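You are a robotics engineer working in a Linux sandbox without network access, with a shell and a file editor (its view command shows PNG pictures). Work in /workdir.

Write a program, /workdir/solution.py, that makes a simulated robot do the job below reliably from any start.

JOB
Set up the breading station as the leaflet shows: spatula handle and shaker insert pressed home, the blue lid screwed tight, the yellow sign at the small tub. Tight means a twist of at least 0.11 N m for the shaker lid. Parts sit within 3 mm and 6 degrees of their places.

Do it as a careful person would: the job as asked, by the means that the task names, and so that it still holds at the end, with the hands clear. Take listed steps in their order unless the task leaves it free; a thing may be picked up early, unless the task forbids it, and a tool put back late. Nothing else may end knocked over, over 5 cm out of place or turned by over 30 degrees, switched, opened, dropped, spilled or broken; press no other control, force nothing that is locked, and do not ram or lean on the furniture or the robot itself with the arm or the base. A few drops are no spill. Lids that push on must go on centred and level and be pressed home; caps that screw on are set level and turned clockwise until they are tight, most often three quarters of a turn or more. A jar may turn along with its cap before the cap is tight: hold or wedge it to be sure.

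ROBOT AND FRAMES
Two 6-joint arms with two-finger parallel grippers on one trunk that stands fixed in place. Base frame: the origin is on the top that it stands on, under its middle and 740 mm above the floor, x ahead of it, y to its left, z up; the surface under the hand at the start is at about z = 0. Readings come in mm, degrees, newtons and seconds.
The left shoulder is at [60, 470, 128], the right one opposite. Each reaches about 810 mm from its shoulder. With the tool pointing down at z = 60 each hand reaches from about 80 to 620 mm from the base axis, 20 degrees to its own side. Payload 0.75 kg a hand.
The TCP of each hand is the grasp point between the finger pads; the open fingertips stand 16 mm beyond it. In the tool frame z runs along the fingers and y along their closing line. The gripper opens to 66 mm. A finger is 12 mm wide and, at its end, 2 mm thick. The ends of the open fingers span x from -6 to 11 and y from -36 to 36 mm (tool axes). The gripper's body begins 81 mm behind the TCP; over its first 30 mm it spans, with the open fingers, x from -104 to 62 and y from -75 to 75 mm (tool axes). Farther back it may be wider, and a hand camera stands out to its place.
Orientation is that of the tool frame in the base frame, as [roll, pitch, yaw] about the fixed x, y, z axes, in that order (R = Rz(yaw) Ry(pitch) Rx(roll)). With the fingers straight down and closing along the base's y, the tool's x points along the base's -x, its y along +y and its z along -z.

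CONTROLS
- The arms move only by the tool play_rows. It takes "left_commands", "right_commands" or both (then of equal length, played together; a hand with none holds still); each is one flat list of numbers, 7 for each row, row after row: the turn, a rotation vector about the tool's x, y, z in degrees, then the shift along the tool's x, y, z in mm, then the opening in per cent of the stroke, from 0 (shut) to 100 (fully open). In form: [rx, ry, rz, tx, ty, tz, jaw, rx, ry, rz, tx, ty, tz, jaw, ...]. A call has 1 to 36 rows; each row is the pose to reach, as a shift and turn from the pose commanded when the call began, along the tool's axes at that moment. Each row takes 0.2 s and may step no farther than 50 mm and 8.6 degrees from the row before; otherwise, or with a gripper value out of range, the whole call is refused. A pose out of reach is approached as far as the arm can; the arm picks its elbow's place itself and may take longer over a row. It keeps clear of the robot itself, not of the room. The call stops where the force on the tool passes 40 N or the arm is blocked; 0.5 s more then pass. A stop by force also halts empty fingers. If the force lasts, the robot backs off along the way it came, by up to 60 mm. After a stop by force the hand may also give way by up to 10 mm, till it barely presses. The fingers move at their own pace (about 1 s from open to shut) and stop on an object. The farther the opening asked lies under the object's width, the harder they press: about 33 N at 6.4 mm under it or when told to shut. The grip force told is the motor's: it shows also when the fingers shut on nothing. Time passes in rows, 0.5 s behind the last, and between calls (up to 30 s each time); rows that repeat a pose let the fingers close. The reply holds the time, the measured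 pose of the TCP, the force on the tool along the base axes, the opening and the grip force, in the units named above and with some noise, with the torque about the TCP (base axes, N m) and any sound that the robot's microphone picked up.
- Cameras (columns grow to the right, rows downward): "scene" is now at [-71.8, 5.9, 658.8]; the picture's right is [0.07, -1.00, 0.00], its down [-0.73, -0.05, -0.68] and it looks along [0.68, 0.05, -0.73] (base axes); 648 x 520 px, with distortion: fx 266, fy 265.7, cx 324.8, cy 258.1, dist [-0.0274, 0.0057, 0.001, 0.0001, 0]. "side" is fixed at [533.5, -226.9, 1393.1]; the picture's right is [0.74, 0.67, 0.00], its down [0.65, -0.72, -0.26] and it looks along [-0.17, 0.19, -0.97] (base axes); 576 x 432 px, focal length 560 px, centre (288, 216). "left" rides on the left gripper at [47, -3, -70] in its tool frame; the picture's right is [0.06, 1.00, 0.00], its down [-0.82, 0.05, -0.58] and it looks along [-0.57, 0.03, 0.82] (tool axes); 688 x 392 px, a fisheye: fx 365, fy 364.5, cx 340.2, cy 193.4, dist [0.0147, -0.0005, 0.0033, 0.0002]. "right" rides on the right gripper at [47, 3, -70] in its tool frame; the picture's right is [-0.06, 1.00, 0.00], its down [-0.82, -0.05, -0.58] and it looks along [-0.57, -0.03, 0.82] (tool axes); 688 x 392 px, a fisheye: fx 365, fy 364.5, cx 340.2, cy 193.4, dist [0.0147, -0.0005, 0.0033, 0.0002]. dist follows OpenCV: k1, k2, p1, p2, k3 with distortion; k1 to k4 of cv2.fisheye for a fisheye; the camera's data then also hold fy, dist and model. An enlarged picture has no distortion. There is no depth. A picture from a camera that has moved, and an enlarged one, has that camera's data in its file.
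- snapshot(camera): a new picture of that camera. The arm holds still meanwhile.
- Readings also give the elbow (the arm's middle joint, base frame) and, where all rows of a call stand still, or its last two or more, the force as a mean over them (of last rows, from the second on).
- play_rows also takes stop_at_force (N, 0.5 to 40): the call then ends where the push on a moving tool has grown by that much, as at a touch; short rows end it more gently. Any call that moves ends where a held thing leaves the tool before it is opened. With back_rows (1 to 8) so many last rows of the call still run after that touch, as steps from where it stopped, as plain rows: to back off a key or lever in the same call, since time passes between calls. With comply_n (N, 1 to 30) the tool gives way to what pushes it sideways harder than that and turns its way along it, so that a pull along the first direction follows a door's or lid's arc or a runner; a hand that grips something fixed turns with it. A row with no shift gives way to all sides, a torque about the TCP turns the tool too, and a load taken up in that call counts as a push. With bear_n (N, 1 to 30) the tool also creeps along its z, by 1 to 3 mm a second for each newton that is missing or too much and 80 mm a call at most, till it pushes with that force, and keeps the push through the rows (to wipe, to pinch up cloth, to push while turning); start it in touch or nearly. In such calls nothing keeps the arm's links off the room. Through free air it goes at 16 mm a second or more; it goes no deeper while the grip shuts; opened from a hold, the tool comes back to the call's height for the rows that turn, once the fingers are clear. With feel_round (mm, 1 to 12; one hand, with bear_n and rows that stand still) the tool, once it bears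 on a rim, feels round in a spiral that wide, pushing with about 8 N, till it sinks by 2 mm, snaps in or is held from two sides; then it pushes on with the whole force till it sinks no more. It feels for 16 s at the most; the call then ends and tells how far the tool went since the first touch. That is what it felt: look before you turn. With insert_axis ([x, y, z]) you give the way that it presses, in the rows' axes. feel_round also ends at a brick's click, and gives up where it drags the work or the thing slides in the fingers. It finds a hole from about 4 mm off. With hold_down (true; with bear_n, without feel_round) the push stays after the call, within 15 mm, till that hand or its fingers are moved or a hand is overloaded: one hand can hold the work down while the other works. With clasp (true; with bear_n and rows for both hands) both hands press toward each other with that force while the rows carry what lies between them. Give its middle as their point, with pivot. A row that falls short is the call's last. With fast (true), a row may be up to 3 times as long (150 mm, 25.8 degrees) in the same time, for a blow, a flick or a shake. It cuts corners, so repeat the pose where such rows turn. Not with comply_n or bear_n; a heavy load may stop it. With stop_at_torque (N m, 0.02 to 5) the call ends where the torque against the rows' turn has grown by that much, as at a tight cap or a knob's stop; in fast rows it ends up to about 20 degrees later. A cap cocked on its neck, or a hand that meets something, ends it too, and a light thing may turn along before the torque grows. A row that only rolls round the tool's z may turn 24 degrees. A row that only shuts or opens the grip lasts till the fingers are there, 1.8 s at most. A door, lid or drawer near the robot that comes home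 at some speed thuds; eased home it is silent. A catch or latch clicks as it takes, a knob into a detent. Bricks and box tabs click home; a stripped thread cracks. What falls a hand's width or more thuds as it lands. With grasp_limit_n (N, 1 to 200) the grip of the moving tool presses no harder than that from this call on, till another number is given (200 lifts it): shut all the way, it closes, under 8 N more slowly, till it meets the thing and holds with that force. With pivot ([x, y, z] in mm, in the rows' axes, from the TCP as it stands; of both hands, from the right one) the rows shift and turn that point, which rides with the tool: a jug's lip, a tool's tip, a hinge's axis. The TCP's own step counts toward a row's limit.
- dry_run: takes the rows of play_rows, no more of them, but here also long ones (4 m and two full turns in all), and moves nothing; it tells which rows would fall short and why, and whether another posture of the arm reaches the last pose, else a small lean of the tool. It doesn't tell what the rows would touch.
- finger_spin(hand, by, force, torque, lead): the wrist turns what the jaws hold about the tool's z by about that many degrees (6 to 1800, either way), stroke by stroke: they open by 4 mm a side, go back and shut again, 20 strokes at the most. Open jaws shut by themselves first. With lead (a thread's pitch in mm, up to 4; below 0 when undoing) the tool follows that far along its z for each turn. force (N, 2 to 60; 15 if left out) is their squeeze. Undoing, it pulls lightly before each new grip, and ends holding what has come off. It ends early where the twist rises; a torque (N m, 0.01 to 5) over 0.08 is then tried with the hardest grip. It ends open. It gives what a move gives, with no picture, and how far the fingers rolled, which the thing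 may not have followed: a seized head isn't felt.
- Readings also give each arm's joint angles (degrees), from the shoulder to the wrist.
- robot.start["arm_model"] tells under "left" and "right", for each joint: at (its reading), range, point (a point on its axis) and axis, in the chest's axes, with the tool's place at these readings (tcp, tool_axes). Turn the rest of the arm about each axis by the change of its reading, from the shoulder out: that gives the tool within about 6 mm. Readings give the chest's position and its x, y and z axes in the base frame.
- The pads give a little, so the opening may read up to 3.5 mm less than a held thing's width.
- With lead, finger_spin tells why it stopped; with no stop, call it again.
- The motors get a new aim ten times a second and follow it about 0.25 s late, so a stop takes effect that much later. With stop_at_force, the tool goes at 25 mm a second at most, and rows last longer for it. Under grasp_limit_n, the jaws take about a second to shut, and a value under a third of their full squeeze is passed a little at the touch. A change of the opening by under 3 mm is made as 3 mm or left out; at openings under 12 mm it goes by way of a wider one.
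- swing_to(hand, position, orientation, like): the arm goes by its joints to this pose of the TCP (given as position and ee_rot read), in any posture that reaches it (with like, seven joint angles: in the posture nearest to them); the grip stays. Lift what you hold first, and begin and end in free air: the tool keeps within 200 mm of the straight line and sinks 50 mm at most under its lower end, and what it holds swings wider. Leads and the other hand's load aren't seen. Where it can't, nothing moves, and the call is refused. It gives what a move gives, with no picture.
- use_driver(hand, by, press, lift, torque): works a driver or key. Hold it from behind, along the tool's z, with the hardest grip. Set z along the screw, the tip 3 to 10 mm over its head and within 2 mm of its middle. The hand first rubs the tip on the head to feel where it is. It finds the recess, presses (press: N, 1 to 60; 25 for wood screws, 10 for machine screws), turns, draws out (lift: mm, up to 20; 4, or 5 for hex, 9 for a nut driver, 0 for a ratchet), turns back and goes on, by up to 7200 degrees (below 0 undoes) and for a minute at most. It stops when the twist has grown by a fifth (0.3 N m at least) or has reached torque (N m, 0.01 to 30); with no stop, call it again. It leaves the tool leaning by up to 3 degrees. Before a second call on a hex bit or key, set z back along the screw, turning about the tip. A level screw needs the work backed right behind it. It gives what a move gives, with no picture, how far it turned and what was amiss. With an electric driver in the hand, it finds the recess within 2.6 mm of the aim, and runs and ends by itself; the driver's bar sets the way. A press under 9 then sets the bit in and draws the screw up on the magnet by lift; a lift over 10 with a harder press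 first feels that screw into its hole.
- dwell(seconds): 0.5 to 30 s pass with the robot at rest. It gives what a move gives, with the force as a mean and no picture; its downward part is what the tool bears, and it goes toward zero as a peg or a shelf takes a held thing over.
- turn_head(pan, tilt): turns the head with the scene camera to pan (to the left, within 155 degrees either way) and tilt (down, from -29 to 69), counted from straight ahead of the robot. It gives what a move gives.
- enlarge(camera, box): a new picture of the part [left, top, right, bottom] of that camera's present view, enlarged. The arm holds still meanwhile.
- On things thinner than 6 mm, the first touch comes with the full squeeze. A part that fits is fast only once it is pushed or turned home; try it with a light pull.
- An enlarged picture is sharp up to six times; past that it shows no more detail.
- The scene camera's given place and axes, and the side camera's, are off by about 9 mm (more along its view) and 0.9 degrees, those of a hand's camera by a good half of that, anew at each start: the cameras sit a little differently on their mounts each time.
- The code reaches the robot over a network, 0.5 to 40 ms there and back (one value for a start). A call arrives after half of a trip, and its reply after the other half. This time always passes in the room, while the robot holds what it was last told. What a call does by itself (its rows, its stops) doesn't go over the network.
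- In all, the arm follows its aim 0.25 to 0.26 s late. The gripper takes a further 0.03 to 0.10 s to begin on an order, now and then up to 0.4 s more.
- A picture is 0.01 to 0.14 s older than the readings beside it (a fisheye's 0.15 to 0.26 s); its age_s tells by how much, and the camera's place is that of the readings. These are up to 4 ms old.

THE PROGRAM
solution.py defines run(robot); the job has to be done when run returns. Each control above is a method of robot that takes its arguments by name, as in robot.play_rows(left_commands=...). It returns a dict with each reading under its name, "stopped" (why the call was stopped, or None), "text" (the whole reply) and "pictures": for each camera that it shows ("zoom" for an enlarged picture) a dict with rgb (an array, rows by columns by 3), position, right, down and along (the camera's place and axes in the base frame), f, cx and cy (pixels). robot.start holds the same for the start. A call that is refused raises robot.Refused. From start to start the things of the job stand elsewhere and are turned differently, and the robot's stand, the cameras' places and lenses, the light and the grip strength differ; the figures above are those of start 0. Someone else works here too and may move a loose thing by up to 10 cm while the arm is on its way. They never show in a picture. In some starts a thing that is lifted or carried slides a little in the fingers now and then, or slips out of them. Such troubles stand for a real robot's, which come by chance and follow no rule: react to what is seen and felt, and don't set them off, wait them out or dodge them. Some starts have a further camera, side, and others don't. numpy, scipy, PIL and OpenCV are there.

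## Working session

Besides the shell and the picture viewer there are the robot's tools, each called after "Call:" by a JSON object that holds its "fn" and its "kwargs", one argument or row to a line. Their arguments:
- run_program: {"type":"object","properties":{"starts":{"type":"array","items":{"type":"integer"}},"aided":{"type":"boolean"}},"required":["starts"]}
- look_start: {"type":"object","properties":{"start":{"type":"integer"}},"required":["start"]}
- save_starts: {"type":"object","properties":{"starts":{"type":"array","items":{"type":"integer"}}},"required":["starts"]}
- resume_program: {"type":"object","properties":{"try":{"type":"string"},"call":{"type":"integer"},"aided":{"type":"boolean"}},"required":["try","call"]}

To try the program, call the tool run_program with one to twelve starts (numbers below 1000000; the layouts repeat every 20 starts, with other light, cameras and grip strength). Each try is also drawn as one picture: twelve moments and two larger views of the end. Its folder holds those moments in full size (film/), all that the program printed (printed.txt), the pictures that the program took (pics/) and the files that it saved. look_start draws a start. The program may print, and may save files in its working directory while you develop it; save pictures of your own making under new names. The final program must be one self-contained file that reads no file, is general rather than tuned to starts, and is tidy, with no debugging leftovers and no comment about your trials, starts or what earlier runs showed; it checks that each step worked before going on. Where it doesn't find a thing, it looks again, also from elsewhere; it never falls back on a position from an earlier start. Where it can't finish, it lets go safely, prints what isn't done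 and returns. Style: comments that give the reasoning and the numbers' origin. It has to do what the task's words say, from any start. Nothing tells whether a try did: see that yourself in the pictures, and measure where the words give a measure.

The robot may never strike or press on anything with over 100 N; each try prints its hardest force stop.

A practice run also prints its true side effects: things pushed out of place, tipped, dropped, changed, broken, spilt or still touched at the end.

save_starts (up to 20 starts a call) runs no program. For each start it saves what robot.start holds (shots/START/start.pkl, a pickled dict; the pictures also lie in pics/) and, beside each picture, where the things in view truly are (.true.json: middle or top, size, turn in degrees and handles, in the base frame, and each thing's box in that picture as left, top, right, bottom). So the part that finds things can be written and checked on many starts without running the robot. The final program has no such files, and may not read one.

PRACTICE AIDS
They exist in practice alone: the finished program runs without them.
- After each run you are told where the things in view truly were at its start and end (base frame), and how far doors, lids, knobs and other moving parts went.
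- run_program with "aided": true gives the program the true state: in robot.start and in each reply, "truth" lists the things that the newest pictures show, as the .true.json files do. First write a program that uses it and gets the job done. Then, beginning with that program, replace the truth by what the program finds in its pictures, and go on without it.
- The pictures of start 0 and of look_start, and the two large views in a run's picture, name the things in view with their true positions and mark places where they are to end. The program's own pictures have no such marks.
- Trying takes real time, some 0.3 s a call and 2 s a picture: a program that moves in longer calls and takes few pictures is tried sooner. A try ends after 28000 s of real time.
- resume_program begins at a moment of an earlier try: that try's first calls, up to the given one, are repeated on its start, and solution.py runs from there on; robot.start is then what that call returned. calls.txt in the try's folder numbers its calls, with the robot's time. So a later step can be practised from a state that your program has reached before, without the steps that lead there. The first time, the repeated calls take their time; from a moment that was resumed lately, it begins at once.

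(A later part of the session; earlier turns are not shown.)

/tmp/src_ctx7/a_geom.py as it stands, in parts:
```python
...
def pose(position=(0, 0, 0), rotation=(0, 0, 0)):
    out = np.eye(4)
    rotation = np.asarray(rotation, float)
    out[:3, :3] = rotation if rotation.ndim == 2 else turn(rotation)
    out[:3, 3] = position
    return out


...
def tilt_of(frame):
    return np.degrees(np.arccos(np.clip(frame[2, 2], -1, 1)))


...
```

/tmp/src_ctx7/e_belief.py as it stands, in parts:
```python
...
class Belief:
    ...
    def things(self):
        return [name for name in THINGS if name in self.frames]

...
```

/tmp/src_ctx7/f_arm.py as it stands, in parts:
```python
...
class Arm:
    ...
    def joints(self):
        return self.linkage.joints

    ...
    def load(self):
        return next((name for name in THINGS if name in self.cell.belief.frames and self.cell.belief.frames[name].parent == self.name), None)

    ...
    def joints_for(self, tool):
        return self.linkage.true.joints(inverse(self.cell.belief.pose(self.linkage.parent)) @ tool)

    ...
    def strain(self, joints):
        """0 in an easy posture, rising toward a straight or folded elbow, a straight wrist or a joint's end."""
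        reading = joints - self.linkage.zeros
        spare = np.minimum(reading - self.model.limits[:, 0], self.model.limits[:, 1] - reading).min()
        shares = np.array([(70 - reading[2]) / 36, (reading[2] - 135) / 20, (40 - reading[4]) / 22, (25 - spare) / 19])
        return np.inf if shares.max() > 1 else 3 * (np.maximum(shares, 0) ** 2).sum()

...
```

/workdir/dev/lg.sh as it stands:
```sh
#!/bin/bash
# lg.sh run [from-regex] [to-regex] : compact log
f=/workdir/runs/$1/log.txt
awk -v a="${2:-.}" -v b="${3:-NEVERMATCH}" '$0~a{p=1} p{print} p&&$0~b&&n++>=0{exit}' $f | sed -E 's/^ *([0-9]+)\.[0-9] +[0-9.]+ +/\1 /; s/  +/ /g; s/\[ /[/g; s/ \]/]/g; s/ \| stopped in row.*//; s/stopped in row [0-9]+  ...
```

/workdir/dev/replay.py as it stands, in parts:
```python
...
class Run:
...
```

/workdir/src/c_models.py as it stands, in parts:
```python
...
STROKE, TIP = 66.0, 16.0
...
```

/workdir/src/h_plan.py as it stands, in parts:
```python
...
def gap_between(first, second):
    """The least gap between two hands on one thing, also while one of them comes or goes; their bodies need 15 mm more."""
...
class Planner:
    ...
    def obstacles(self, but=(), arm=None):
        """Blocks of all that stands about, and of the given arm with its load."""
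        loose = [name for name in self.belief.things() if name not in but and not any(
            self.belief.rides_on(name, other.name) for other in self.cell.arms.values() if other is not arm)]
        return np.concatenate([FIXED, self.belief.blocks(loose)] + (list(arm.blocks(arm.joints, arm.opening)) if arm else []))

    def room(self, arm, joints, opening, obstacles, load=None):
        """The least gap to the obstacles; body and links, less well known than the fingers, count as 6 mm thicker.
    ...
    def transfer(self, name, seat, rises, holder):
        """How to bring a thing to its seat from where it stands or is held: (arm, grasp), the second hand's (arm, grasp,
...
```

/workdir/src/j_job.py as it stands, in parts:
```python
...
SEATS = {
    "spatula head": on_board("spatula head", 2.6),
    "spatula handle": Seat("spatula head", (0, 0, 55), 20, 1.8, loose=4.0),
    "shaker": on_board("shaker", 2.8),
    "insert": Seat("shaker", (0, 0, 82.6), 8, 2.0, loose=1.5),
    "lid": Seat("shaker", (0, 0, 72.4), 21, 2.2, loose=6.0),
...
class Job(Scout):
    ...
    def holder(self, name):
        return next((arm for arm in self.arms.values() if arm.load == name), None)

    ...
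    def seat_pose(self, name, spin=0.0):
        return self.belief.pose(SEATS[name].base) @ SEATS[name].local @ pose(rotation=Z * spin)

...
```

Call:
{"fn": "run_program", "kwargs": {
  "starts": [2001,2003,2004,2006,2008,2009,2010,2012,2014,2015,2017,2019],
  "aided": true
}}

```text
start 2001: the program ran to its end; ended at 784 s after 608 calls; force stops 0; side effects: none; picture: runs/023_start2001/film.png
truly, at the start (base frame, mm): breading board middle [373.0, 67.0, 27.0], turned -90.0 degrees; small breading tub middle [271.0, 406.0, 26.0], turned -76.0 degrees; mayo sign middle [290.0, 287.0, 25.0], turned -76.0 degrees; large breading tub middle [434.0, 436.0, 29.0], turned -76.0 degrees; crumbs sign middle [368.0, 307.0, 25.0], turned -76.0 degrees; crumb sifter middle [411.0, -215.0, 33.0], turned -73.0 degrees; spatula head middle [343.0, -348.0, 42.0], turned -73.0 degrees; herb shaker middle [291.0, -231.0, 50.0], turned -73.0 degrees; spatula handle middle [462.0, -319.0, 89.0], turned -73.0 degrees; shaker insert middle [213.0, -260.0, 10.0], turned -73.0 degrees; shaker lid middle [248.0, -354.0, 17.0], turned -73.0 degrees; utensil tray middle [343.0, -283.0, 22.0], turned -73.0 degrees; breading station leaflet middle [623.0, 67.0, 133.0], turned -90.0 degrees; tub tray middle [369.0, 384.0, 7.0], turned -76.0 degrees
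truly, at the end (base frame, mm): breading board middle [373.0, 67.0, 27.0], turned -90.0 degrees; small breading tub middle [354.0, 150.0, 34.0], turned -90.0 degrees; mayo sign middle [271.0, 150.0, 33.0], turned -91.0 degrees; large breading tub middle [353.0, -7.0, 37.0], turned -90.0 degrees; crumbs sign middle [272.0, -7.0, 33.0], turned -90.0 degrees; crumb sifter middle [353.0, -7.0, 45.0], turned -91.0 degrees; spatula head middle [457.0, 152.0, 50.0], turned -90.0 degrees; herb shaker middle [456.0, -7.0, 58.0], turned -91.0 degrees; spatula handle middle [461.0, 152.0, 152.0], turned -88.0 degrees; shaker insert middle [456.0, -7.0, 101.0], turned 105.0 degrees; shaker lid middle [456.0, -7.0, 97.0], turned -121.0 degrees; tub tray middle [369.0, 385.0, 7.0], turned -76.0 degrees
The station is set up.
cpu 101 pictures 220

start 2003: the program ran to its end; ended at 876 s after 630 calls; force stops 0; side effects: none; picture: runs/023_start2003/film.png
truly, at the start (base frame, mm): breading board middle [323.0, 117.0, 27.0], turned -90.0 degrees; small breading tub middle [250.0, 534.0, 26.0], turned -95.0 degrees; mayo sign middle [230.0, 415.0, 25.0], turned -95.0 degrees; large breading tub middle [414.0, 510.0, 29.0], turned -95.0 degrees; crumbs sign middle [310.0, 409.0, 25.0], turned -95.0 degrees; crumb sifter middle [392.0, -149.0, 33.0], turned -81.0 degrees; spatula head middle [305.0, -271.0, 42.0], turned -81.0 degrees; herb shaker middle [270.0, -148.0, 50.0], turned -81.0 degrees; spatula handle middle [427.0, -259.0, 89.0], turned -81.0 degrees; shaker insert middle [189.0, -166.0, 10.0], turned -81.0 degrees; shaker lid middle [211.0, -264.0, 17.0], turned -81.0 degrees; utensil tray middle [315.0, -207.0, 22.0], turned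 -81.0 degrees; breading station leaflet middle [573.0, 117.0, 133.0], turned -90.0 degrees; tub tray middle [336.0, 482.0, 7.0], turned -95.0 degrees
truly, at the end (base frame, mm): breading board middle [323.0, 117.0, 27.0], turned -90.0 degrees; small breading tub middle [303.0, 198.0, 34.0], turned -90.0 degrees; mayo sign middle [222.0, 199.0, 33.0], turned -90.0 degrees; large breading tub middle [303.0, 44.0, 37.0], turned -90.0 degrees; crumbs sign middle [222.0, 43.0, 33.0], turned -90.0 degrees; crumb sifter middle [304.0, 44.0, 45.0], turned -90.0 degrees; spatula head middle [407.0, 202.0, 50.0], turned -90.0 degrees; herb shaker middle [407.0, 43.0, 58.0], turned -1.0 degrees; spatula handle middle [412.0, 202.0, 152.0], turned -88.0 degrees; shaker insert middle [407.0, 43.0, 101.0], turned 12.0 degrees; shaker lid middle [407.0, 43.0, 97.0], turned 45.0 degrees; tub tray middle [336.0, 481.0, 7.0], turned -95.0 degrees
the right arm was stopped on its way: it lags
The station is set up.
cpu 121 pictures 228

start 2004: the program ran to its end; ended at 848 s after 654 calls; force stops 0; side effects: none; picture: runs/023_start2004/film.png
truly, at the start (base frame, mm): breading board middle [373.0, 67.0, 27.0], turned -90.0 degrees; small breading tub middle [305.0, 471.0, 26.0], turned -91.0 degrees; mayo sign middle [293.0, 352.0, 25.0], turned -91.0 degrees; large breading tub middle [470.0, 458.0, 29.0], turned -91.0 degrees; crumbs sign middle [373.0, 350.0, 25.0], turned -91.0 degrees; crumb sifter middle [435.0, -218.0, 33.0], turned -87.0 degrees; spatula head middle [336.0, -330.0, 42.0], turned -87.0 degrees; herb shaker middle [314.0, -204.0, 50.0], turned -87.0 degrees; spatula handle middle [458.0, -332.0, 89.0], turned -87.0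 degrees; shaker insert middle [231.0, -214.0, 10.0], turned -87.0 degrees; shaker lid middle [243.0, -313.0, 17.0], turned -87.0 degrees; utensil tray middle [352.0, -267.0, 22.0], turned -87.0 degrees; breading station leaflet middle [623.0, 67.0, 133.0], turned -90.0 degrees; tub tray middle [394.0, 425.0, 7.0], turned -91.0 degrees
truly, at the end (base frame, mm): breading board middle [373.0, 67.0, 27.0], turned -90.0 degrees; small breading tub middle [355.0, 148.0, 34.0], turned -90.0 degrees; mayo sign middle [271.0, 150.0, 33.0], turned -90.0 degrees; large breading tub middle [354.0, -7.0, 37.0], turned -90.0 degrees; crumbs sign middle [271.0, -6.0, 33.0], turned -90.0 degrees; crumb sifter middle [353.0, -7.0, 45.0], turned 180.0 degrees; spatula head middle [457.0, 152.0, 50.0], turned -90.0 degrees; herb shaker middle [456.0, -7.0, 58.0], turned -90.0 degrees; spatula handle middle [461.0, 152.0, 152.0], turned -88.0 degrees; shaker insert middle [456.0, -7.0, 101.0], turned 103.0 degrees; shaker lid middle [456.0, -7.0, 97.0], turned -32.0 degrees; tub tray middle [394.0, 425.0, 7.0], turned -91.0 degrees
the sifter is not where it was
The station is set up.
cpu 113 pictures 238

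start 2006: the program ran to its end; ended at 769 s after 594 calls; force stops 0; side effects: none; picture: runs/023_start2006/film.png
truly, at the start (base frame, mm): breading board middle [373.0, 67.0, 27.0], turned -90.0 degrees; small breading tub middle [261.0, 453.0, 26.0], turned -81.0 degrees; mayo sign middle [271.0, 333.0, 25.0], turned -81.0 degrees; large breading tub middle [425.0, 470.0, 29.0], turned -81.0 degrees; crumbs sign middle [350.0, 346.0, 25.0], turned -81.0 degrees; crumb sifter middle [443.0, -217.0, 33.0], turned -84.0 degrees; spatula head middle [350.0, -334.0, 42.0], turned -84.0 degrees; herb shaker middle [322.0, -210.0, 50.0], turned -84.0 degrees; spatula handle middle [472.0, -330.0, 89.0], turned -84.0 degrees; shaker insert middle [240.0, -223.0, 10.0], turned -84.0 degrees; shaker lid middle [256.0, -322.0, 17.0], turned -84.0 degrees; utensil tray middle [363.0, -271.0, 22.0], turned -84.0 degrees; breading station leaflet middle [623.0, 67.0, 133.0], turned -90.0 degrees; tub tray middle [357.0, 424.0, 7.0], turned -81.0 degrees
truly, at the end (base frame, mm): breading board middle [373.0, 67.0, 27.0], turned -90.0 degrees; small breading tub middle [353.0, 150.0, 34.0], turned -90.0 degrees; mayo sign middle [271.0, 150.0, 33.0], turned -91.0 degrees; large breading tub middle [353.0, -6.0, 37.0], turned -90.0 degrees; crumbs sign middle [271.0, -6.0, 33.0], turned -90.0 degrees; crumb sifter middle [355.0, -5.0, 45.0], turned -90.0 degrees; spatula head middle [456.0, 152.0, 50.0], turned -90.0 degrees; herb shaker middle [456.0, -7.0, 58.0], turned -90.0 degrees; spatula handle middle [456.0, 152.0, 152.0], turned -88.0 degrees; shaker insert middle [456.0, -7.0, 101.0], turned -167.0 degrees; shaker lid middle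 [456.0, -7.0, 97.0], turned -20.0 degrees; tub tray middle [357.0, 424.0, 7.0], turned -81.0 degrees
The station is set up.
cpu 97 pictures 215

start 2008: the program ran to its end; ended at 895 s after 657 calls; force stops 0; side effects: none; picture: runs/023_start2008/film.png
truly, at the start (base frame, mm): breading board middle [373.0, 67.0, 27.0], turned -90.0 degrees; small breading tub middle [275.0, 437.0, 26.0], turned -84.0 degrees; mayo sign middle [277.0, 316.0, 25.0], turned -84.0 degrees; large breading tub middle [440.0, 443.0, 29.0], turned -84.0 degrees; crumbs sign middle [357.0, 324.0, 25.0], turned -84.0 degrees; crumb sifter middle [415.0, -215.0, 33.0], turned -72.0 degrees; spatula head middle [348.0, -349.0, 42.0], turned -72.0 degrees; herb shaker middle [295.0, -233.0, 50.0], turned -72.0 degrees; spatula handle middle [467.0, -319.0, 89.0], turned -72.0 degrees; shaker insert middle [218.0, -263.0, 10.0], turned -72.0 degrees; shaker lid middle [254.0, -356.0, 17.0], turned -72.0 degrees; utensil tray middle [348.0, -284.0, 22.0], turned -72.0 degrees; breading station leaflet middle [623.0, 67.0, 133.0], turned -90.0 degrees; tub tray middle [369.0, 401.0, 7.0], turned -84.0 degrees
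truly, at the end (base frame, mm): breading board middle [375.0, 67.0, 27.0], turned -90.0 degrees; small breading tub middle [356.0, 148.0, 34.0], turned -90.0 degrees; mayo sign middle [272.0, 149.0, 33.0], turned -90.0 degrees; large breading tub middle [357.0, -6.0, 37.0], turned -90.0 degrees; crumbs sign middle [272.0, -7.0, 33.0], turned -90.0 degrees; crumb sifter middle [357.0, -6.0, 45.0], turned -91.0 degrees; spatula head middle [457.0, 152.0, 50.0], turned -90.0 degrees; herb shaker middle [458.0, -7.0, 58.0], turned -89.0 degrees; spatula handle middle [452.0, 152.0, 152.0], turned -91.0 degrees; shaker insert middle [458.0, -7.0, 101.0], turned 70.0 degrees; shaker lid middle [458.0, -7.0, 97.0], turned -17.0 degrees; tub tray middle [369.0, 401.0, 7.0], turned -84.0 degrees
the insert is not where it was
The station is set up.
cpu 113 pictures 238

start 2009: the program ran to its end; ended at 727 s after 577 calls; force stops 0; side effects: none; picture: runs/023_start2009/film.png
truly, at the start (base frame, mm): breading board middle [373.0, -33.0, 27.0], turned -90.0 degrees; small breading tub middle [242.0, 334.0, 26.0], turned -75.0 degrees; mayo sign middle [264.0, 216.0, 25.0], turned -75.0 degrees; large breading tub middle [404.0, 369.0, 29.0], turned -75.0 degrees; crumbs sign middle [341.0, 237.0, 25.0], turned -75.0 degrees; crumb sifter middle [432.0, -290.0, 33.0], turned -83.0 degrees; spatula head middle [340.0, -409.0, 42.0], turned -83.0 degrees; herb shaker middle [310.0, -284.0, 50.0], turned -83.0 degrees; spatula handle middle [462.0, -402.0, 89.0], turned -83.0 degrees; shaker insert middle [228.0, -299.0, 10.0], turned -83.0 degrees; shaker lid middle [246.0, -398.0, 17.0], turned -83.0 degrees; breading station leaflet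 middle [634.0, -24.0, 133.0], turned -90.0 degrees; utensil tray middle [353.0, -345.0, 22.0], turned -83.0 degrees; tub tray middle [341.0, 315.0, 7.0], turned -75.0 degrees
truly, at the end (base frame, mm): breading board middle [373.0, -33.0, 27.0], turned -90.0 degrees; small breading tub middle [355.0, 50.0, 34.0], turned -90.0 degrees; mayo sign middle [271.0, 50.0, 33.0], turned -90.0 degrees; large breading tub middle [354.0, -106.0, 37.0], turned -90.0 degrees; crumbs sign middle [272.0, -107.0, 33.0], turned -90.0 degrees; crumb sifter middle [352.0, -107.0, 45.0], turned -90.0 degrees; spatula head middle [456.0, 52.0, 50.0], turned -90.0 degrees; herb shaker middle [456.0, -107.0, 58.0], turned -90.0 degrees; spatula handle middle [456.0, 52.0, 152.0], turned -91.0 degrees; shaker insert middle [456.0, -107.0, 101.0], turned 105.0 degrees; shaker lid middle [456.0, -107.0, 97.0], turned -88.0 degrees; utensil tray middle [353.0, -345.0, 22.0], turned -83.0 degrees; tub tray middle [341.0, 315.0, 7.0], turned -74.0 degrees
The station is set up.
cpu 90 pictures 215

start 2010: the program ran to its end; ended at 798 s after 620 calls; force stops 0; side effects: none; picture: runs/023_start2010/film.png
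truly, at the start (base frame, mm): breading board middle [373.0, 117.0, 27.0], turned -90.0 degrees; small breading tub middle [281.0, 503.0, 26.0], turned -80.0 degrees; mayo sign middle [292.0, 383.0, 25.0], turned -80.0 degrees; large breading tub middle [445.0, 522.0, 29.0], turned -80.0 degrees; crumbs sign middle [371.0, 397.0, 25.0], turned -80.0 degrees; crumb sifter middle [431.0, -181.0, 33.0], turned -85.0 degrees; spatula head middle [336.0, -297.0, 42.0], turned -85.0 degrees; herb shaker middle [310.0, -172.0, 50.0], turned -85.0 degrees; spatula handle middle [459.0, -294.0, 89.0], turned -85.0 degrees; shaker insert middle [228.0, -184.0, 10.0], turned -85.0 degrees; shaker lid middle [243.0, -283.0, 17.0], turned -85.0 degrees; utensil tray middle [351.0, -233.0, 22.0], turned -85.0 degrees; breading station leaflet middle [623.0, 117.0, 133.0], turned -90.0 degrees; tub tray middle [377.0, 474.0, 7.0], turned -80.0 degrees
truly, at the end (base frame, mm): breading board middle [373.0, 117.0, 27.0], turned -90.0 degrees; small breading tub middle [355.0, 199.0, 34.0], turned -90.0 degrees; mayo sign middle [271.0, 200.0, 33.0], turned -90.0 degrees; large breading tub middle [354.0, 43.0, 37.0], turned -90.0 degrees; crumbs sign middle [271.0, 43.0, 33.0], turned -90.0 degrees; crumb sifter middle [354.0, 43.0, 45.0], turned -90.0 degrees; spatula head middle [457.0, 202.0, 50.0], turned -90.0 degrees; herb shaker middle [456.0, 43.0, 58.0], turned -90.0 degrees; spatula handle middle [462.0, 202.0, 152.0], turned -89.0 degrees; shaker insert middle [456.0, 43.0, 101.0], turned 147.0 degrees; shaker lid middle [456.0, 43.0, 97.0], turned -93.0 degrees; tub tray middle [378.0, 474.0, 7.0], turned -80.0 degrees
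The station is set up.
cpu 104 pictures 221

start 2012: the program ran to its end; ended at 790 s after 585 calls; force stops 0; side effects: none; picture: runs/023_start2012/film.png
truly, at the start (base frame, mm): breading board middle [373.0, 117.0, 27.0], turned -90.0 degrees; small breading tub middle [250.0, 494.0, 26.0], turned -78.0 degrees; mayo sign middle [265.0, 375.0, 25.0], turned -78.0 degrees; large breading tub middle [414.0, 518.0, 29.0], turned -78.0 degrees; crumbs sign middle [343.0, 391.0, 25.0], turned -78.0 degrees; crumb sifter middle [438.0, -160.0, 33.0], turned -71.0 degrees; spatula head middle [374.0, -296.0, 42.0], turned -71.0 degrees; herb shaker middle [318.0, -181.0, 50.0], turned -71.0 degrees; spatula handle middle [492.0, -263.0, 89.0], turned -71.0 degrees; shaker insert middle [241.0, -213.0, 10.0], turned -71.0 degrees; shaker lid middle [280.0, -305.0, 17.0], turned -71.0 degrees; utensil tray middle [373.0, -231.0, 22.0], turned -71.0 degrees; breading station leaflet middle [623.0, 117.0, 133.0], turned -90.0 degrees; tub tray middle [347.0, 468.0, 7.0], turned -78.0 degrees
truly, at the end (base frame, mm): breading board middle [375.0, 119.0, 27.0], turned -90.0 degrees; small breading tub middle [355.0, 201.0, 34.0], turned -90.0 degrees; mayo sign middle [272.0, 201.0, 33.0], turned -90.0 degrees; large breading tub middle [355.0, 44.0, 37.0], turned -90.0 degrees; crumbs sign middle [273.0, 44.0, 33.0], turned -90.0 degrees; crumb sifter middle [355.0, 45.0, 45.0], turned -90.0 degrees; spatula head middle [457.0, 204.0, 50.0], turned -90.0 degrees; herb shaker middle [457.0, 45.0, 58.0], turned -90.0 degrees; spatula handle middle [457.0, 204.0, 152.0], turned -89.0 degrees; shaker insert middle [457.0, 45.0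, 101.0], turned -104.0 degrees; shaker lid middle [457.0, 45.0, 97.0], turned 60.0 degrees; tub tray middle [347.0, 469.0, 7.0], turned -78.0 degrees
The station is set up.
cpu 104 pictures 218

start 2014: the program ran to its end; ended at 787 s after 613 calls; force stops 0; side effects: none; picture: runs/023_start2014/film.png
truly, at the start (base frame, mm): breading board middle [373.0, 67.0, 27.0], turned -90.0 degrees; small breading tub middle [254.0, 404.0, 26.0], turned -80.0 degrees; mayo sign middle [265.0, 284.0, 25.0], turned -80.0 degrees; large breading tub middle [418.0, 423.0, 29.0], turned -80.0 degrees; crumbs sign middle [344.0, 298.0, 25.0], turned -80.0 degrees; crumb sifter middle [439.0, -197.0, 33.0], turned -76.0 degrees; spatula head middle [364.0, -327.0, 42.0], turned -76.0 degrees; herb shaker middle [318.0, -208.0, 50.0], turned -76.0 degrees; spatula handle middle [484.0, -304.0, 89.0], turned -76.0 degrees; shaker insert middle [239.0, -233.0, 10.0], turned -76.0 degrees; shaker lid middle [269.0, -328.0, 17.0], turned -76.0 degrees; utensil tray middle [368.0, -262.0, 22.0], turned -76.0 degrees; breading station leaflet middle [631.0, 55.0, 133.0], turned -89.0 degrees; tub tray middle [350.0, 375.0, 7.0], turned -80.0 degrees
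truly, at the end (base frame, mm): breading board middle [372.0, 67.0, 27.0], turned -91.0 degrees; small breading tub middle [355.0, 151.0, 34.0], turned -91.0 degrees; mayo sign middle [271.0, 151.0, 33.0], turned -91.0 degrees; large breading tub middle [353.0, -6.0, 37.0], turned -91.0 degrees; crumbs sign middle [270.0, -5.0, 33.0], turned -90.0 degrees; crumb sifter middle [352.0, -5.0, 45.0], turned -91.0 degrees; spatula head middle [457.0, 152.0, 50.0], turned -91.0 degrees; herb shaker middle [454.0, -8.0, 58.0], turned -91.0 degrees; spatula handle middle [457.0, 152.0, 152.0], turned -88.0 degrees; shaker insert middle [454.0, -8.0, 101.0], turned 179.0 degrees; shaker lid middle [454.0, -8.0, 97.0], turned -93.0 degrees; tub tray middle [350.0, 376.0, 7.0], turned -80.0 degrees
The station is set up.
cpu 101 pictures 221

start 2015: the program ran to its end; ended at 949 s after 652 calls; force stops 0; side effects: none; picture: runs/023_start2015/film.png
truly, at the start (base frame, mm): breading board middle [373.0, 17.0, 27.0], turned -90.0 degrees; small breading tub middle [266.0, 373.0, 26.0], turned -66.0 degrees; mayo sign middle [307.0, 259.0, 25.0], turned -66.0 degrees; large breading tub middle [421.0, 431.0, 29.0], turned -66.0 degrees; crumbs sign middle [379.0, 292.0, 25.0], turned -66.0 degrees; crumb sifter middle [433.0, -272.0, 33.0], turned -75.0 degrees; spatula head middle [360.0, -402.0, 42.0], turned -75.0 degrees; herb shaker middle [312.0, -284.0, 50.0], turned -75.0 degrees; spatula handle middle [480.0, -378.0, 89.0], turned -75.0 degrees; shaker insert middle [233.0, -310.0, 10.0], turned -75.0 degrees; shaker lid middle [265.0, -405.0, 17.0], turned -75.0 degrees; utensil tray middle [363.0, -337.0, 22.0], turned -75.0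 degrees; breading station leaflet middle [619.0, 48.0, 133.0], turned -88.0 degrees; tub tray middle [367.0, 368.0, 7.0], turned -66.0 degrees
truly, at the end (base frame, mm): breading board middle [373.0, 17.0, 27.0], turned -90.0 degrees; small breading tub middle [354.0, 100.0, 34.0], turned -90.0 degrees; mayo sign middle [272.0, 100.0, 33.0], turned -90.0 degrees; large breading tub middle [354.0, -58.0, 37.0], turned -90.0 degrees; crumbs sign middle [271.0, -56.0, 33.0], turned -90.0 degrees; crumb sifter middle [355.0, -58.0, 45.0], turned -90.0 degrees; spatula head middle [456.0, 102.0, 50.0], turned -90.0 degrees; herb shaker middle [456.0, -56.0, 58.0], turned -90.0 degrees; spatula handle middle [456.0, 102.0, 152.0], turned -93.0 degrees; shaker insert middle [456.0, -56.0, 101.0], turned 149.0 degrees; shaker lid middle [456.0, -56.0, 97.0], turned 14.0 degrees; tub tray middle [367.0, 369.0, 7.0], turned -66.0 degrees; utensil tray middle [363.0, -337.0, 22.0], turned -75.0 degrees
the right hand met something on its way to the lid
the large tub is not where it was
The station is set up.
cpu 133 pictures 241

start 2017: the program ran to its end; ended at 773 s after 580 calls; force stops 0; side effects: none; picture: runs/023_start2017/film.png
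truly, at the start (base frame, mm): breading board middle [336.0, 67.0, 27.0], turned -179.0 degrees; small breading tub middle [286.0, 468.0, 26.0], turned -87.0 degrees; mayo sign middle [283.0, 347.0, 25.0], turned -87.0 degrees; large breading tub middle [451.0, 467.0, 29.0], turned -87.0 degrees; crumbs sign middle [363.0, 352.0, 25.0], turned -87.0 degrees; crumb sifter middle [434.0, -173.0, 33.0], turned -76.0 degrees; spatula head middle [357.0, -302.0, 42.0], turned -76.0 degrees; herb shaker middle [312.0, -182.0, 50.0], turned -76.0 degrees; spatula handle middle [477.0, -281.0, 89.0], turned -76.0 degrees; shaker insert middle [233.0, -206.0, 10.0], turned -76.0 degrees; shaker lid middle [262.0, -302.0, 17.0], turned -76.0 degrees; utensil tray middle [362.0, -237.0, 22.0], turned -76.0 degrees; breading station leaflet middle [623.0, 67.0, 133.0], turned -90.0 degrees; tub tray middle [378.0, 428.0, 7.0], turned -87.0 degrees
truly, at the end (base frame, mm): breading board middle [337.0, 68.0, 27.0], turned -179.0 degrees; small breading tub middle [418.0, 87.0, 34.0], turned -179.0 degrees; mayo sign middle [418.0, 171.0, 33.0], turned -179.0 degrees; large breading tub middle [262.0, 86.0, 37.0], turned -179.0 degrees; crumbs sign middle [261.0, 168.0, 33.0], turned -179.0 degrees; crumb sifter middle [263.0, 87.0, 45.0], turned -179.0 degrees; spatula head middle [423.0, -13.0, 50.0], turned -179.0 degrees; herb shaker middle [264.0, -16.0, 58.0], turned -179.0 degrees; spatula handle middle [423.0, -13.0, 152.0], turned -178.0 degrees; shaker insert middle [264.0, -16.0, 101.0], turned 1.0 degrees; shaker lid middle [264.0, -16.0, 97.0], turned -72.0 degrees; tub tray middle [378.0, 428.0, 7.0], turned -87.0 degrees
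The station is set up.
cpu 100 pictures 210

start 2019: the program ran to its end; ended at 1016 s after 721 calls; force stops 0; side effects: none; picture: runs/023_start2019/film.png
truly, at the start (base frame, mm): breading board middle [373.0, 117.0, 27.0], turned -90.0 degrees; small breading tub middle [264.0, 508.0, 26.0], turned -82.0 degrees; mayo sign middle [270.0, 388.0, 25.0], turned -82.0 degrees; large breading tub middle [429.0, 520.0, 29.0], turned -82.0 degrees; crumbs sign middle [349.0, 399.0, 25.0], turned -82.0 degrees; crumb sifter middle [435.0, -158.0, 33.0], turned -81.0 degrees; spatula head middle [347.0, -279.0, 42.0], turned -81.0 degrees; herb shaker middle [313.0, -156.0, 50.0], turned -81.0 degrees; spatula handle middle [469.0, -269.0, 89.0], turned -81.0 degrees; shaker insert middle [232.0, -173.0, 10.0], turned -81.0 degrees; shaker lid middle [253.0, -271.0, 17.0], turned -81.0 degrees; utensil tray middle [358.0, -215.0, 22.0], turned -81.0 degrees; breading station leaflet middle [623.0, 117.0, 133.0], turned -90.0 degrees; tub tray middle [359.0, 476.0, 7.0], turned -82.0 degrees
truly, at the end (base frame, mm): breading board middle [365.0, 118.0, 27.0], turned -91.0 degrees; small breading tub middle [348.0, 202.0, 34.0], turned 178.0 degrees; mayo sign middle [266.0, 203.0, 33.0], turned -91.0 degrees; large breading tub middle [344.0, 45.0, 37.0], turned -91.0 degrees; crumbs sign middle [262.0, 47.0, 33.0], turned -91.0 degrees; crumb sifter middle [344.0, 47.0, 45.0], turned -91.0 degrees; spatula head middle [451.0, 201.0, 50.0], turned -91.0 degrees; herb shaker middle [446.0, 43.0, 58.0], turned -91.0 degrees; spatula handle middle [456.0, 201.0, 152.0], turned -91.0 degrees; shaker insert middle [446.0, 43.0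, 101.0], turned 11.0 degrees; shaker lid middle [446.0, 43.0, 97.0], turned -77.0 degrees; tub tray middle [359.0, 476.0, 7.0], turned -83.0 degrees
the shaker did not go in
no free way for the left hand
no free way for the left hand
the small tub is not where it was
the large tub slipped out of the fingers
The station is set up.
cpu 159 pictures 263
```

```bash
cd /workdir
ls shots/0 shots/0/pics start0/pics; python3 -c "
import json
d=json.load(open('shots/0/pics/'+[f for f in __import__('os').listdir('shots/0/pics') if 'scene' in f and 'true' in f][0]))
print(type(d)); 
for t in (d if isinstance(d,list) else d.get('things',d)): print(str(t)[:330])
" | grep -i "handle\|board\|head"; python3 dev/sum.py 023 | cut -c1-260 | head -60
```

```text
shots/0:
pics
start.pkl

shots/0/pics:
000_left.json
000_left.png
000_left.true.json
000_right.json
000_right.png
000_right.true.json
000_scene.json
000_scene.png
000_scene.true.json
000_side.json
000_side.png
000_side.true.json

start0/pics:
000_left.json
000_left.png
000_right.json
000_right.png
000_scene.json
000_scene.png
000_side.json
000_side.png
{'name': 'breading board', 'centre': [373.0, 67.0, 27.0], 'size': [310.0, 230.0, 54.0], 'yaw': -90.0, 'tilt': 0, 'foot_top_z': [0.0, 54.0], 'box': [256, 261, 373, 336]}
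{'name': 'spatula head', 'centre': [364.0, -344.0, 42.0], 'size': [48.0, 12.0, 75.0], 'yaw': -75.0, 'tilt': 0, 'foot_top_z': [4.0, 79.0], 'box': [457, 287, 481, 302]}
{'name': 'spatula handle', 'centre': [484.0, -321.0, 89.0], 'size': [14.0, 6.0, 170.0], 'yaw': -75.0, 'tilt': 2, 'foot_top_z': [4.0, 174.0], 'box': [444, 231, 465, 266]}
== 023_start2001  782.9 100.8  seated 10 board 0mm spatula handle(d4.0 z0 y2 t3)
   513 screw 62/0.3; 527 screw 2/0.2
== 023_start2003  875.3 120.7  seated 10 board 0mm spatula handle(d5.0 z0 y2 t3)
   256 lag shaker [12 4 19]; 258 lag shaker [12 4 19]; 259 !the right arm was stopped on its way: it lags; 268 FIND shaker; 283 NOTE found shaker q 0.90 at [ 266 -170   51] tilt 1 truth-est [-0.1 -0.7 -1.3] tilt 0; 597 screw 64/0.6; 609 screw 2/0.8
== 023_start2004  846.7 112.6  seated 10 board 0mm spatula handle(d4.0 z0 y2 t2)
   544 screw 61/0.2; 554 screw 2/0.3; 656 !the sifter is not where it was; 664 FIND sifter; 677 NOTE found sifter q 1.15 at [ 381 -222   34] tilt 0 truth-est [-0.1 -0.1 -1.6] tilt 0
== 023_start2006  767.8  97.3  seated 10 board 0mm 
   503 screw 61/0.2; 520 screw 5/-0.2; 566 lag ge tub [-7 -4 -7]
== 023_start2008  894.3 113.1  seated 10 board 2mm spatula handle(d5.0 z0 y1 t3)
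   125 lag a head [ 0 0 10]; 128 feel a head; 222 feel handle; 303 feel shaker; 330 !the insert is not where it was; 337 FIND insert; 351 NOTE found insert q 1.17 at [ 257 -300    9] tilt 1 truth-est [1.  0.6 1. ] tilt 0; 596 screw 60/0.4; 606 screw 2/0.5; 758
== 023_start2009  725.8  90.3  seated 10 board 0mm 
   460 screw 62/-0.3; 470 screw 3/-0.6
== 023_start2010  796.7 104.0  seated 10 board 0mm spatula handle(d5.0 z0 y1 t3)
   388 lag lid [4 5 8]; 521 screw 98/0.0; 535 screw 4/-0.2
== 023_start2012  789.0 104.2  seated 10 board 3mm 
   283 feel shaker; 528 screw 64/0.5; 539 screw 3/-0.0
== 023_start2014  785.8 100.8  seated 10 board 1mm 
   523 screw 63/0.3; 534 screw 5/0.1
== 023_start2015  948.3 132.6  seated 10 board 0mm 
   116 feel a head; 199 feel handle; 351 feel insert; 436 !the right hand met something on its way to the lid; 553 screw 60/0.2; 563 screw 3/0.1; 622 !the large tub is not where it was; 630 FIND large tub; 717 NOTE found large tub q 0.82 at [416 429  29] tilt 
== 023_start2017  771.9  99.5  seated 10 board 1mm 
   494 screw 61/0.2; 504 screw 2/0.1; 645 feel sifter
== 023_start2019 1015.4 158.6  seated 10 board 8mm spatula handle(d5.0 z0 y0 t3)
   265 slid shaker [-35   1 -16  -1 -37  -1]; 279 tracked board [-8.   1.7 -1.4]; 300 feel shaker; 314 feel shaker; 316 lag shaker [-6 5 6]; 317 !the shaker did not go in; 331 !no free way for the left hand; 347 !no free way for the left hand; 379 FIND shaker;
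```

```bash
cd /workdir && W=150 dev/lg.sh 023_start2003 "before shaker 0" "FIND shaker" | grep -v "nudge\|picture\|: q " | head -24; grep -n "shaker: q\|insert: q" runs/023_start2003/log.txt | sed -n 1,14p | cut -c1-120; echo; W=150 dev/lg.sh 023_start2015 "before lid 0" "before lid 1" | grep -v "nudge\|picture" | head -24
```

```text
247 === CHECKPOINT before shaker 0 call 191
247 plan shaker: odd False 51 picks 46 places, direct 0.4
247 route right via 0 margin 15; ends 40 8
255 #192 r 24 F[0.3, -1.0, 4.4] T[-0.1, 0.08, 0.05] w65.9 
255 lag [-1.7 -0.3 0.2 -0.1 -0.1 0.]
256 #193 r 6 F[1.7, -6.8, 24.6] T[-0.23, 0.84, 0.24] w65.6 
256 lag [12.1 3.7 19.2 2.5 -0.9 -2.2]
257 #194 r 8 {'stop_at_force': 0.5} F[1.4, 0.0, 2.0] T[-0.02, 0.15, 0.17] w65.8 : the force on the tool changed by as much as was asked; the commanded
257 route right via 0 margin 15; ends 3 8
258 #195 r 1 F[8.2, -1.6, 25.5] T[-0.21, 0.79, 0.27] w65.5 
258 lag [11.8 3.9 19.2 2.5 -0.9 -2.3]
259 #196 r 8 {'stop_at_force': 0.5} F[0.7, -0.9, 0.6] T[-0.05, 0.1, 0.1] w65.8 : the force on the tool changed by as much as was asked; the commanded 
259 TROUBLE the right arm was stopped on its way: it lags
259 === CHECKPOINT trouble 196 call 196
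260 #197 r 4 F[0.2, -0.3, -5.4] T[0.07, -0.08, -0.01] w65.9 
260 lag [0.2 -0.1 -0.8 0.2 0.1 -0.]
260 route right via 0 margin 15; ends 40 40
266 #198 r 24 F[-0.2, 0.1, -4.4] T[-0.02, -0.15, 0.11] w65.9 
266 lag [1.7 -0.7 2.7 -0.2 -0. 0.3]
267 #199 r 4 F[1.2, -0.2, -4.3] T[-0.02, -0.15, 0.11] w65.9 
267 lag [-1. -0.1 -0.2 -0. -0. -0.2]
268 tracked board [0. 0. 0.]
268 tracked utensil tray [-0.5 0.3 -0.]
268 tracked tub tray [0.5 1.1 -0.]
47:  12.1   4.5       shaker: q 0.69 n 260 sur 0 step [ 2.5 -1.1 -4.3] [0.  0.1 0.2]
53:  12.1   4.7       insert: q 0.73 n 156 sur 0 step [ 0.4 -0.3 -0.8] [-0.5 -0.3  0. ]
134:  50.8  11.5       shaker: q 0.52 n 260 sur 0 step [ 0.2  0.1 -0.1] [-0.  -0.1  0.1]
148:  55.6  12.7       shaker: q 0.68 n 260 sur 0 step [ 0.3 -0.3 -0.1] [-0.  -0.1  0.2]
150:  55.6  12.7       insert: q 0.75 n 148 sur 0 step [ 0.1 -0.   0. ] [-0.  -0.  -0.2]
213:  87.5  18.7       shaker: q 0.62 n 109 sur 2 step [-0.4 -0.5 -0.5] [-0.2  0.2 -0.2]
337: 148.1  24.2       shaker: q 0.69 n 260 sur 0 step [ 0.2 -0.3 -0.1] [-0.  -0.1  0.1]
339: 148.1  24.3       insert: q 0.72 n 148 sur 0 step [-0.  -0.1  0. ] [-0.  -0.  -0.1]
403: 178.7  28.6       shaker: q 0.51 n 260 sur 2 step [ 1.8  0.8 -1.2] [0.1 0.  0. ]
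564: 247.9  35.5       shaker: q 0.70 n 260 sur 0 step [ 0.1 -0.1 -0.1] [ 0.  -0.1  0.1]
566: 247.9  35.6       insert: q 0.75 n 148 sur 0 step [ 0.1 -0.1  0. ] [-0.  -0.  -0.1]
612: 268.8  37.6       shaker: q 0.11 n 260 sur 1 step [0.9 0.8 0. ] [-0.   0.  -0.3]
614: 268.8  37.8       shaker: q 0.09 n 260 sur 0 step [-0.3 -0.5 -0. ] [ 0. -0.  0.]
618: 268.8  38.1       insert: q 0.72 n 260 sur 0 step [ 0.2 -0.1  0. ] [ 0.  0. -0.]

373 === CHECKPOINT before lid 0 call 263
373 plan lid: odd False 236 picks 121 places, direct 1.4
373 route right via 0 margin 15; ends 40 26
378 #264 r 8 F[1.1, -0.8, 3.0] T[-0.03, 0.11, 0.19] w66.0 
378 lag [-1.5 -0.3 1.3 -0.1 0.1 0.]
379 lid: q 0.91 n 202 sur 0 step [0. 0. -0.] [0. 0.1 0.3]
379 right: q 0.67 n 139 sur 4 step [-1.2 0.5 -0.5] [-0.4 0.1 -0.5]
379 lid: q 0.96 n 156 sur 8 step [-2.1 1.6 0.5] [0.2 0.3 -0.1]
379 utensil tray: q 0.84 n 260 sur 1 step [-0.2 -0.5 -0.9] [-0.2 -0.1 -0.1]
379 sifter: not in view
379 STATE lid vs right sd [0.42 0.33 0.5 0.5 0.33 1.22]; truth-est [-0. 0.6 1.2] yaw -0 tilt 0/0 age 0
381 #268 r 5 F[1.2, -1.0, 4.0] T[-0.09, 0.09, -0.04] w66.0 
381 lag [-0. 0.2 -1.2 0.2 -0.3 0.]
381 settle right [-0. -0.2 1.3] turn [-0.2 0.3 -0.]
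382 #269 r 2 F[-3.9, -0.7, 4.1] T[0.07, -0.17, -0.1] w47.6 
382 gripped lid: 47.6
383 #270 r 2 F[0.1, -0.7, -6.0] T[0.09, -0.12, 0.03] w47.6 
383 lag [1.9 0.6 -0.5 -0.2 0.1 -0.2]
383 lifted lid, short by 0.5
383 route right via 2 margin 15; ends 19 22
388 #271 r 21 F[-10.1, -10.3, -3.1] T[0.08, -0.04, 0.04] w47.6 
388 lag [-2.3 0. 2.1 -0. 0. 0.4]
388 route left via 0 margin 15; ends 40 40
394 #272 l 22 F[-11.7, 2.6, -2.2] T[0.13, 0.04, 0.12] w66.0 
```

```bash
cd /workdir && W=165 dev/lg.sh 023_start2019 "before shaker 0" "FIND shaker" | grep -v "nudge\|picture\|: q \|settle\|not in view" | head -90
```

```text
243 === CHECKPOINT before shaker 0 call 191
243 plan shaker: odd False 53 picks 38 places, direct 0.9
243 route right via 0 margin 15; ends 40 8
248 #192 r 14 F[1.1, -0.6, 3.4] T[-0.09, -0.04, 0.19] w66.0 
248 lag [-2. -1. -0.2 -0.2 -0. -0.]
249 STATE shaker vs right sd [0.47 0.43 0.47 0.31 0.18 0.37]; truth-est [-1. 0.9 0.1] yaw -0 tilt 0/1 age 0
252 #196 r 5 F[-2.6, -4.0, 1.8] T[-0.04, 0.08, 0.05] w66.0 
252 lag [3.7 0.4 1.9 0.1 -0.4 -0.]
253 #197 r 3 F[6.1, 3.2, -2.5] T[0.02, -0.06, -0.18] w66.0 
254 #198 r 2 F[2.9, 2.3, -0.3] T[-0.09, -0.1, -0.1] w49.0 
254 gripped shaker: 49.0
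255 #199 r 2 F[-0.9, -0.6, -8.5] T[0.05, -0.1, -0.06] w49.0 
255 lag [0.2 0.5 -1.8 -0.2 0.3 -0.1]
255 lifted shaker, short by 1.8
255 route right via 0 margin 15; ends 18 22
258 #200 r 11 F[-12.6, -12.1, -1.8] T[0.07, -0.05, 0.04] w49.0 
258 lag [-1.2 1.3 2.6 0.1 0.2 0.2]
258 route left via 0 margin 15; ends 40 40
264 #201 l 24 F[1.0, 0.8, 4.2] T[0.02, 0.15, -0.04] w66.0 
264 lag [-2.7 2.7 -1.3 0.1 0.3 0.1]
264 #202 l 1 F[-8.1, 0.8, -0.6] T[0.01, 0.18, -0.03] w66.0 
264 lag [-0.3 0.8 0.4 0.2 0. -0.]
265 STATE shaker vs board sd [5.3 1.79 3.23 1.76 4.92 1.76]; slid [0.7 0.1 -0.8 -0. -0. 0.]; truth-est [-1.1 -11.1 -19.9] yaw -3 tilt 38/0 age 0
265 tracked board [-0.1 0. -0.]
265 STATE shaker vs board sd [0.3 0.31 0.32 0.35 0.21 0.46]; slid [-35. 1.1 -16.3 -1.3 -36.8 -0.6]; truth-est [-1.1 -0.9 0.3] yaw -2 tilt 38/37 age 0
271 #212 r 15 F[12.0, 9.6, -5.3] T[0.01, 0.08, 0.15] w49.0 
271 lag [0.3 -1. -2.8 -0.2 -0.1 0.1]
273 #213 r 4 F[5.3, 2.8, -7.0] T[0.02, 0.0, 0.12] w49.0 
274 #214 r 3 F[11.9, 8.5, -5.2] T[0.02, 0.03, 0.12] w49.0 
275 #215 r 3 F[0.9, -0.4, -5.9] T[-0.18, -0.04, -0.12] w49.0 
276 #216 r 3 F[12.2, 8.3, -5.6] T[-0.11, -0.01, -0.02] w49.0 
277 #217 r 3 F[-6.6, -6.2, -0.6] T[-0.04, -0.02, -0.14] w49.0 
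278 #218 r 2 F[-10.3, -6.3, 1.6] T[-0.01, 0.0, -0.15] w49.0 
279 STATE shaker vs board sd [0.36 0.46 0.42 0.17 0.18 0.38]; slid [-35.1 1.3 -19.4 -1.4 -39.4 -0.7]; truth-est [7.7 -1. 0.4] yaw -1 tilt 3/2 age 0
279 tracked board [-8. 1.7 -1.4]
279 STATE shaker vs board sd [0.27 0.25 0.24 0.17 0.15 0.36]; slid [-35.4 1.4 -20.9 -2.9 -40.5 -0.1]; truth-est [-2. -1. 0.] yaw -1 tilt 3/3 age 0
279 off shaker: [12.6 -3.8 32.8 -3.2 -1.4 -0.3]
279 off shaker: [12.6 -3.8 32.8 -3.2 -1.4 -0.3]
282 #227 r 2 F[2.4, 2.6, 2.8] T[-0.23, -0.01, -0.1] w49.0 
282 lag [-0.7 -1.2 -0.1 -0.4 0.1 -0.]
284 #228 r 4 F[-9.3, -7.3, 2.2] T[-0.04, -0.06, -0.2] w49.0 
285 #229 r 4 F[6.1, 4.2, 1.7] T[-0.53, -0.08, 0.3] w49.0 
286 #230 r 2 F[4.9, 3.8, 3.5] T[-0.6, -0.09, 0.23] w49.0 
287 #231 r 2 F[4.3, 4.2, 3.1] T[-0.63, -0.08, 0.23] w49.0 
288 #232 r 2 F[4.7, 4.0, 3.0] T[-0.63, -0.08, 0.2] w49.0 
289 STATE shaker vs board sd [0.26 0.22 0.23 0.15 0.16 0.28]; slid [-35.7 1.3 -21.4 -2.9 -40.7 0.]; truth-est [-1.8 -0.4 0.] yaw 0 tilt 1/0 age 0
289 off shaker: [-0.8 0.1 28.7 -0. 0.1 -0.1]
289 === CHECKPOINT lined up shaker call 236
291 #237 r 1 F[-9.3, -7.2, 6.1] T[-0.77, 0.0, -0.2] w49.0 
291 lag [-0.6 1.1 6. 0.5 -0.6 0.3]
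291 off shaker: [0.1 1.7 29.9 0.5 -0.6 0.3]
300 #238 r 5 {'bear_n': 12, 'feel_round': 2.5} F[10.4, 7.3, 7.2] T[-1.16, -0.19, 0.42] w49.0 went: [-4.1, 7.8, -2.8]
301 #239 r 8 {'stop_at_force': 0.5} F[-0.6, 0.3, 0.8] T[-0.44, -0.15, 0.08] w49.0 : the force on the tool changed by as much as was asked; the commanded pose now lie
301 off shaker: [-1.4 8.8 27.4 -0.2 -2.7 2.5]
302 #240 r 2 F[9.9, 9.1, -0.6] T[-0.62, -0.17, 0.26] w49.0 
302 lag [-1.1 2.3 7.2 0.5 -1. 0.4]
302 off shaker: [0. 2.9 29.7 0.5 -1. 0.4]
314 #241 r 5 {'bear_n': 12, 'feel_round': 2.5} F[6.8, 4.9, 9.0] T[-0.92, -0.19, 0.47] w49.0 went: [-5.9, 5.5, -5.5]
315 #242 r 8 {'stop_at_force': 0.5} F[-2.7, -2.4, -0.6] T[-0.12, -0.08, 0.1] w49.0 : the force on the tool changed by as much as was asked; the commanded pose now li
315 off shaker: [-4.2 7.1 25.5 -0.3 -1. -4.1]
316 #243 r 3 F[-12.1, -6.4, 7.2] T[-1.02, 0.12, -0.57] w49.0 
316 lag [-6.3 5.4 5.6 0.5 0.2 0.4]
316 off shaker: [-6.6 6. 26.2 0.5 0.2 0.4]
317 #244 r 2 F[0.2, 0.5, -8.2] T[0.16, 0.0, 0.06] w49.0 
317 lag [2.7 -1.6 -5.7 -0.6 0.4 -0.3]
317 TROUBLE the shaker did not go in
317 === CHECKPOINT trouble 244 call 244
318 #245 l 4 F[-2.0, -0.5, -5.7] T[-0.07, -0.21, 0.03] w66.0 
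318 lag [-0. -1.5 0.5 -0. 0. 0.2]
318 === CHECKPOINT before shaker 1 call 245
319 tracked board [-0.2 0.1 -0.]
319 plan shaker: odd False 1 picks 24 places, direct inf
319 plan shaker: handover inf after 0
319 plan shaker: odd True 1 picks 126 places, direct inf
319 plan shaker: handover 6.6 after 1
319 route left via 0 margin 15; ends 40 40
327 #248 l 24 F[0.3, -1.1, -5.7] T[0.02, -0.15, -0.13] w66.0 
327 lag [-0.5 1.9 -0.3 0.2 -0.4 -0.2]
327 route right via 1 margin 15; ends 7 40
330 #249 r 12 F[6.7, 6.2, -5.3] T[-0.02, -0.14, 0.14] w49.0 
330 lag [-2.8 1.1 -1.7 0.1 -0.1 0.1]
331 TROUBLE no free way for the left hand
331 === CHECKPOINT trouble 252 call 252
331 === CHECKPOINT before shaker 2 call 252
331 tracked board [0. -0.1 0.]
331 plan shaker: odd False 1 picks 24 places, direct inf
331 plan shaker: handover inf after 0
331 plan shaker: odd True 1 picks 126 places, direct inf
331 plan shaker: handover 8.2 after 2
331 route right via 0 margin 15; ends 40 40
```

```bash
cd /workdir && W=150 dev/lg.sh 023_start2015 "seated lid" "before lid 1" | grep -v "nudge\|picture" | head -16; grep "hunt large" runs/023_start2015/log.txt | awk '!s[$6 $7 $8]++' | cut -c1-125; cat > /tmp/t1.py <<'EOF'
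exec(open('/workdir/dev/replay.py').read())
R=Run('023_start2019'); job=R.job('before_shaker_1'); VERBOSE[0]=True
name='shaker'; holder=job.holder(name); P=job.planner
(arm,grasp),second,spin=P.transfer(name,job.seat_pose(name),(0,SEATS[name].depth+22),holder)
taker,g2,meet=second
job=R.job('trouble_252'); P=job.planner; taker=job.arms[taker.name]; arm=job.arms[arm.name]
print('meet',meet[:3,3].round(),tilt_of(meet),'now',job.belief.pose(name)[:3,3].round(), 'gap',gap_between(grasp,g2),'opening',g2.opening,g2.width,g2.pose[:3,2].round(2), grasp.pose[:3,2].round(2))
ob=P.obstacles(arm=arm)
for d in (0,20,45,70,100,140):
    j=taker.joints_for(job.belief.pose(name)@g2.pose@pose(Z*-d)); print(d,round(P.room(taker,j,STROKE,ob),1),round(taker.strain(j),1),j.round())
print(taker.joints.round())
EOF
python3 /tmp/t1.py 2>&1 | tail -14
```

```text
416 === CHECKPOINT seated lid call 301
416 route left via 0 margin 15; ends 39 40
423 #302 l 23 F[4.3, 3.1, 3.3] T[0.03, -0.11, -0.13] w66.0 
423 lag [-1.9 -0.5 0.7 -0.1 0. 0.4]
424 #303 l 2 F[3.3, 2.6, 3.8] T[-0.03, -0.12, -0.14] w66.0 
424 lag [-0.7 -0.1 0.4 0. 0.1 -0.4]
424 route right via 0 margin 15; ends 29 26
429 #304 r 20 F[-13.2, -10.4, -4.8] T[0.09, 0.01, -0.11] w65.5 
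429 lag [1.3 -0.8 2. 0.2 0. -0.2]
432 #305 r 13 F[-10.6, -8.7, -3.6] T[0.03, -0.08, -0.11] w65.5 
432 lag [-1.1 1.2 -0.5 0.2 -0.1 0.1]
433 lid: q 0.86 n 164 sur 0 step [-0.2 -0.1 0.] [-0.1 -0.1 0.1]
433 right: q 0.57 n 136 sur 4 step [-0.2 0.1 -0.1] [-0.8 0.2 0.4]
433 lid: q 0.77 n 219 sur 3 step [0.8 0.6 0.4] [0.1 -0.1 -0.2]
433 insert: not in view
433 shaker: q 0.78 n 29 sur 0 step [-0.1 -0.1 0.1] [-0. -0. -0.1]
 641.9  85.3       hunt large tub spot [428. 444.   0.] 45: q 0.77 gap -0.2 at [416. 428.  29.] tilt 0 pat 0.00 0.00
 667.1  92.6       hunt large tub spot [480. 492.   0.] 45: q 0.72 gap 0.1 at [416. 429.  29.] tilt 0 pat 0.00 0.00
 691.9  99.7       hunt large tub spot [380. 392.   0.] 45: q 0.82 gap -0.1 at [416. 429.  29.] tilt 0 pat 0.00 0.00
 717.0 106.8       hunt large tub spot [496. 420.   0.] 45: q 0.80 gap -0.2 at [417. 429.  29.] tilt 0 pat 0.00 0.00
   plan shaker: odd False 1 picks 24 places, direct inf
   plan shaker: handover inf after 0
   plan shaker: odd True 1 picks 126 places, direct inf
   plan shaker: handover 6.6 after 1
meet [266. -57. 108.] 41.734207224765655 now [263. -58. 107.] gap 6.554996504594374 opening 66.0 49.5 [ 0.87  0.   -0.5 ] [-0.99 -0.05 -0.16]
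0 6.6 0.0 [-46.  42.  75. -83.  77.  73.]
20 8.1 0.0 [-44.  41.  76. -82.  79.  73.]
45 8.1 0.0 [-41.  40.  76. -81.  81.  73.]
70 -12.4 0.0 [-39.  40.  77. -80.  84.  73.]
100 -41.0 0.0 [-35.  39.  76. -78.  87.  73.]
140 -44.0 0.0 [-31.  39.  75. -77.  91.  72.]
[ 50. -34. 111.   0. 103.  10.]
```

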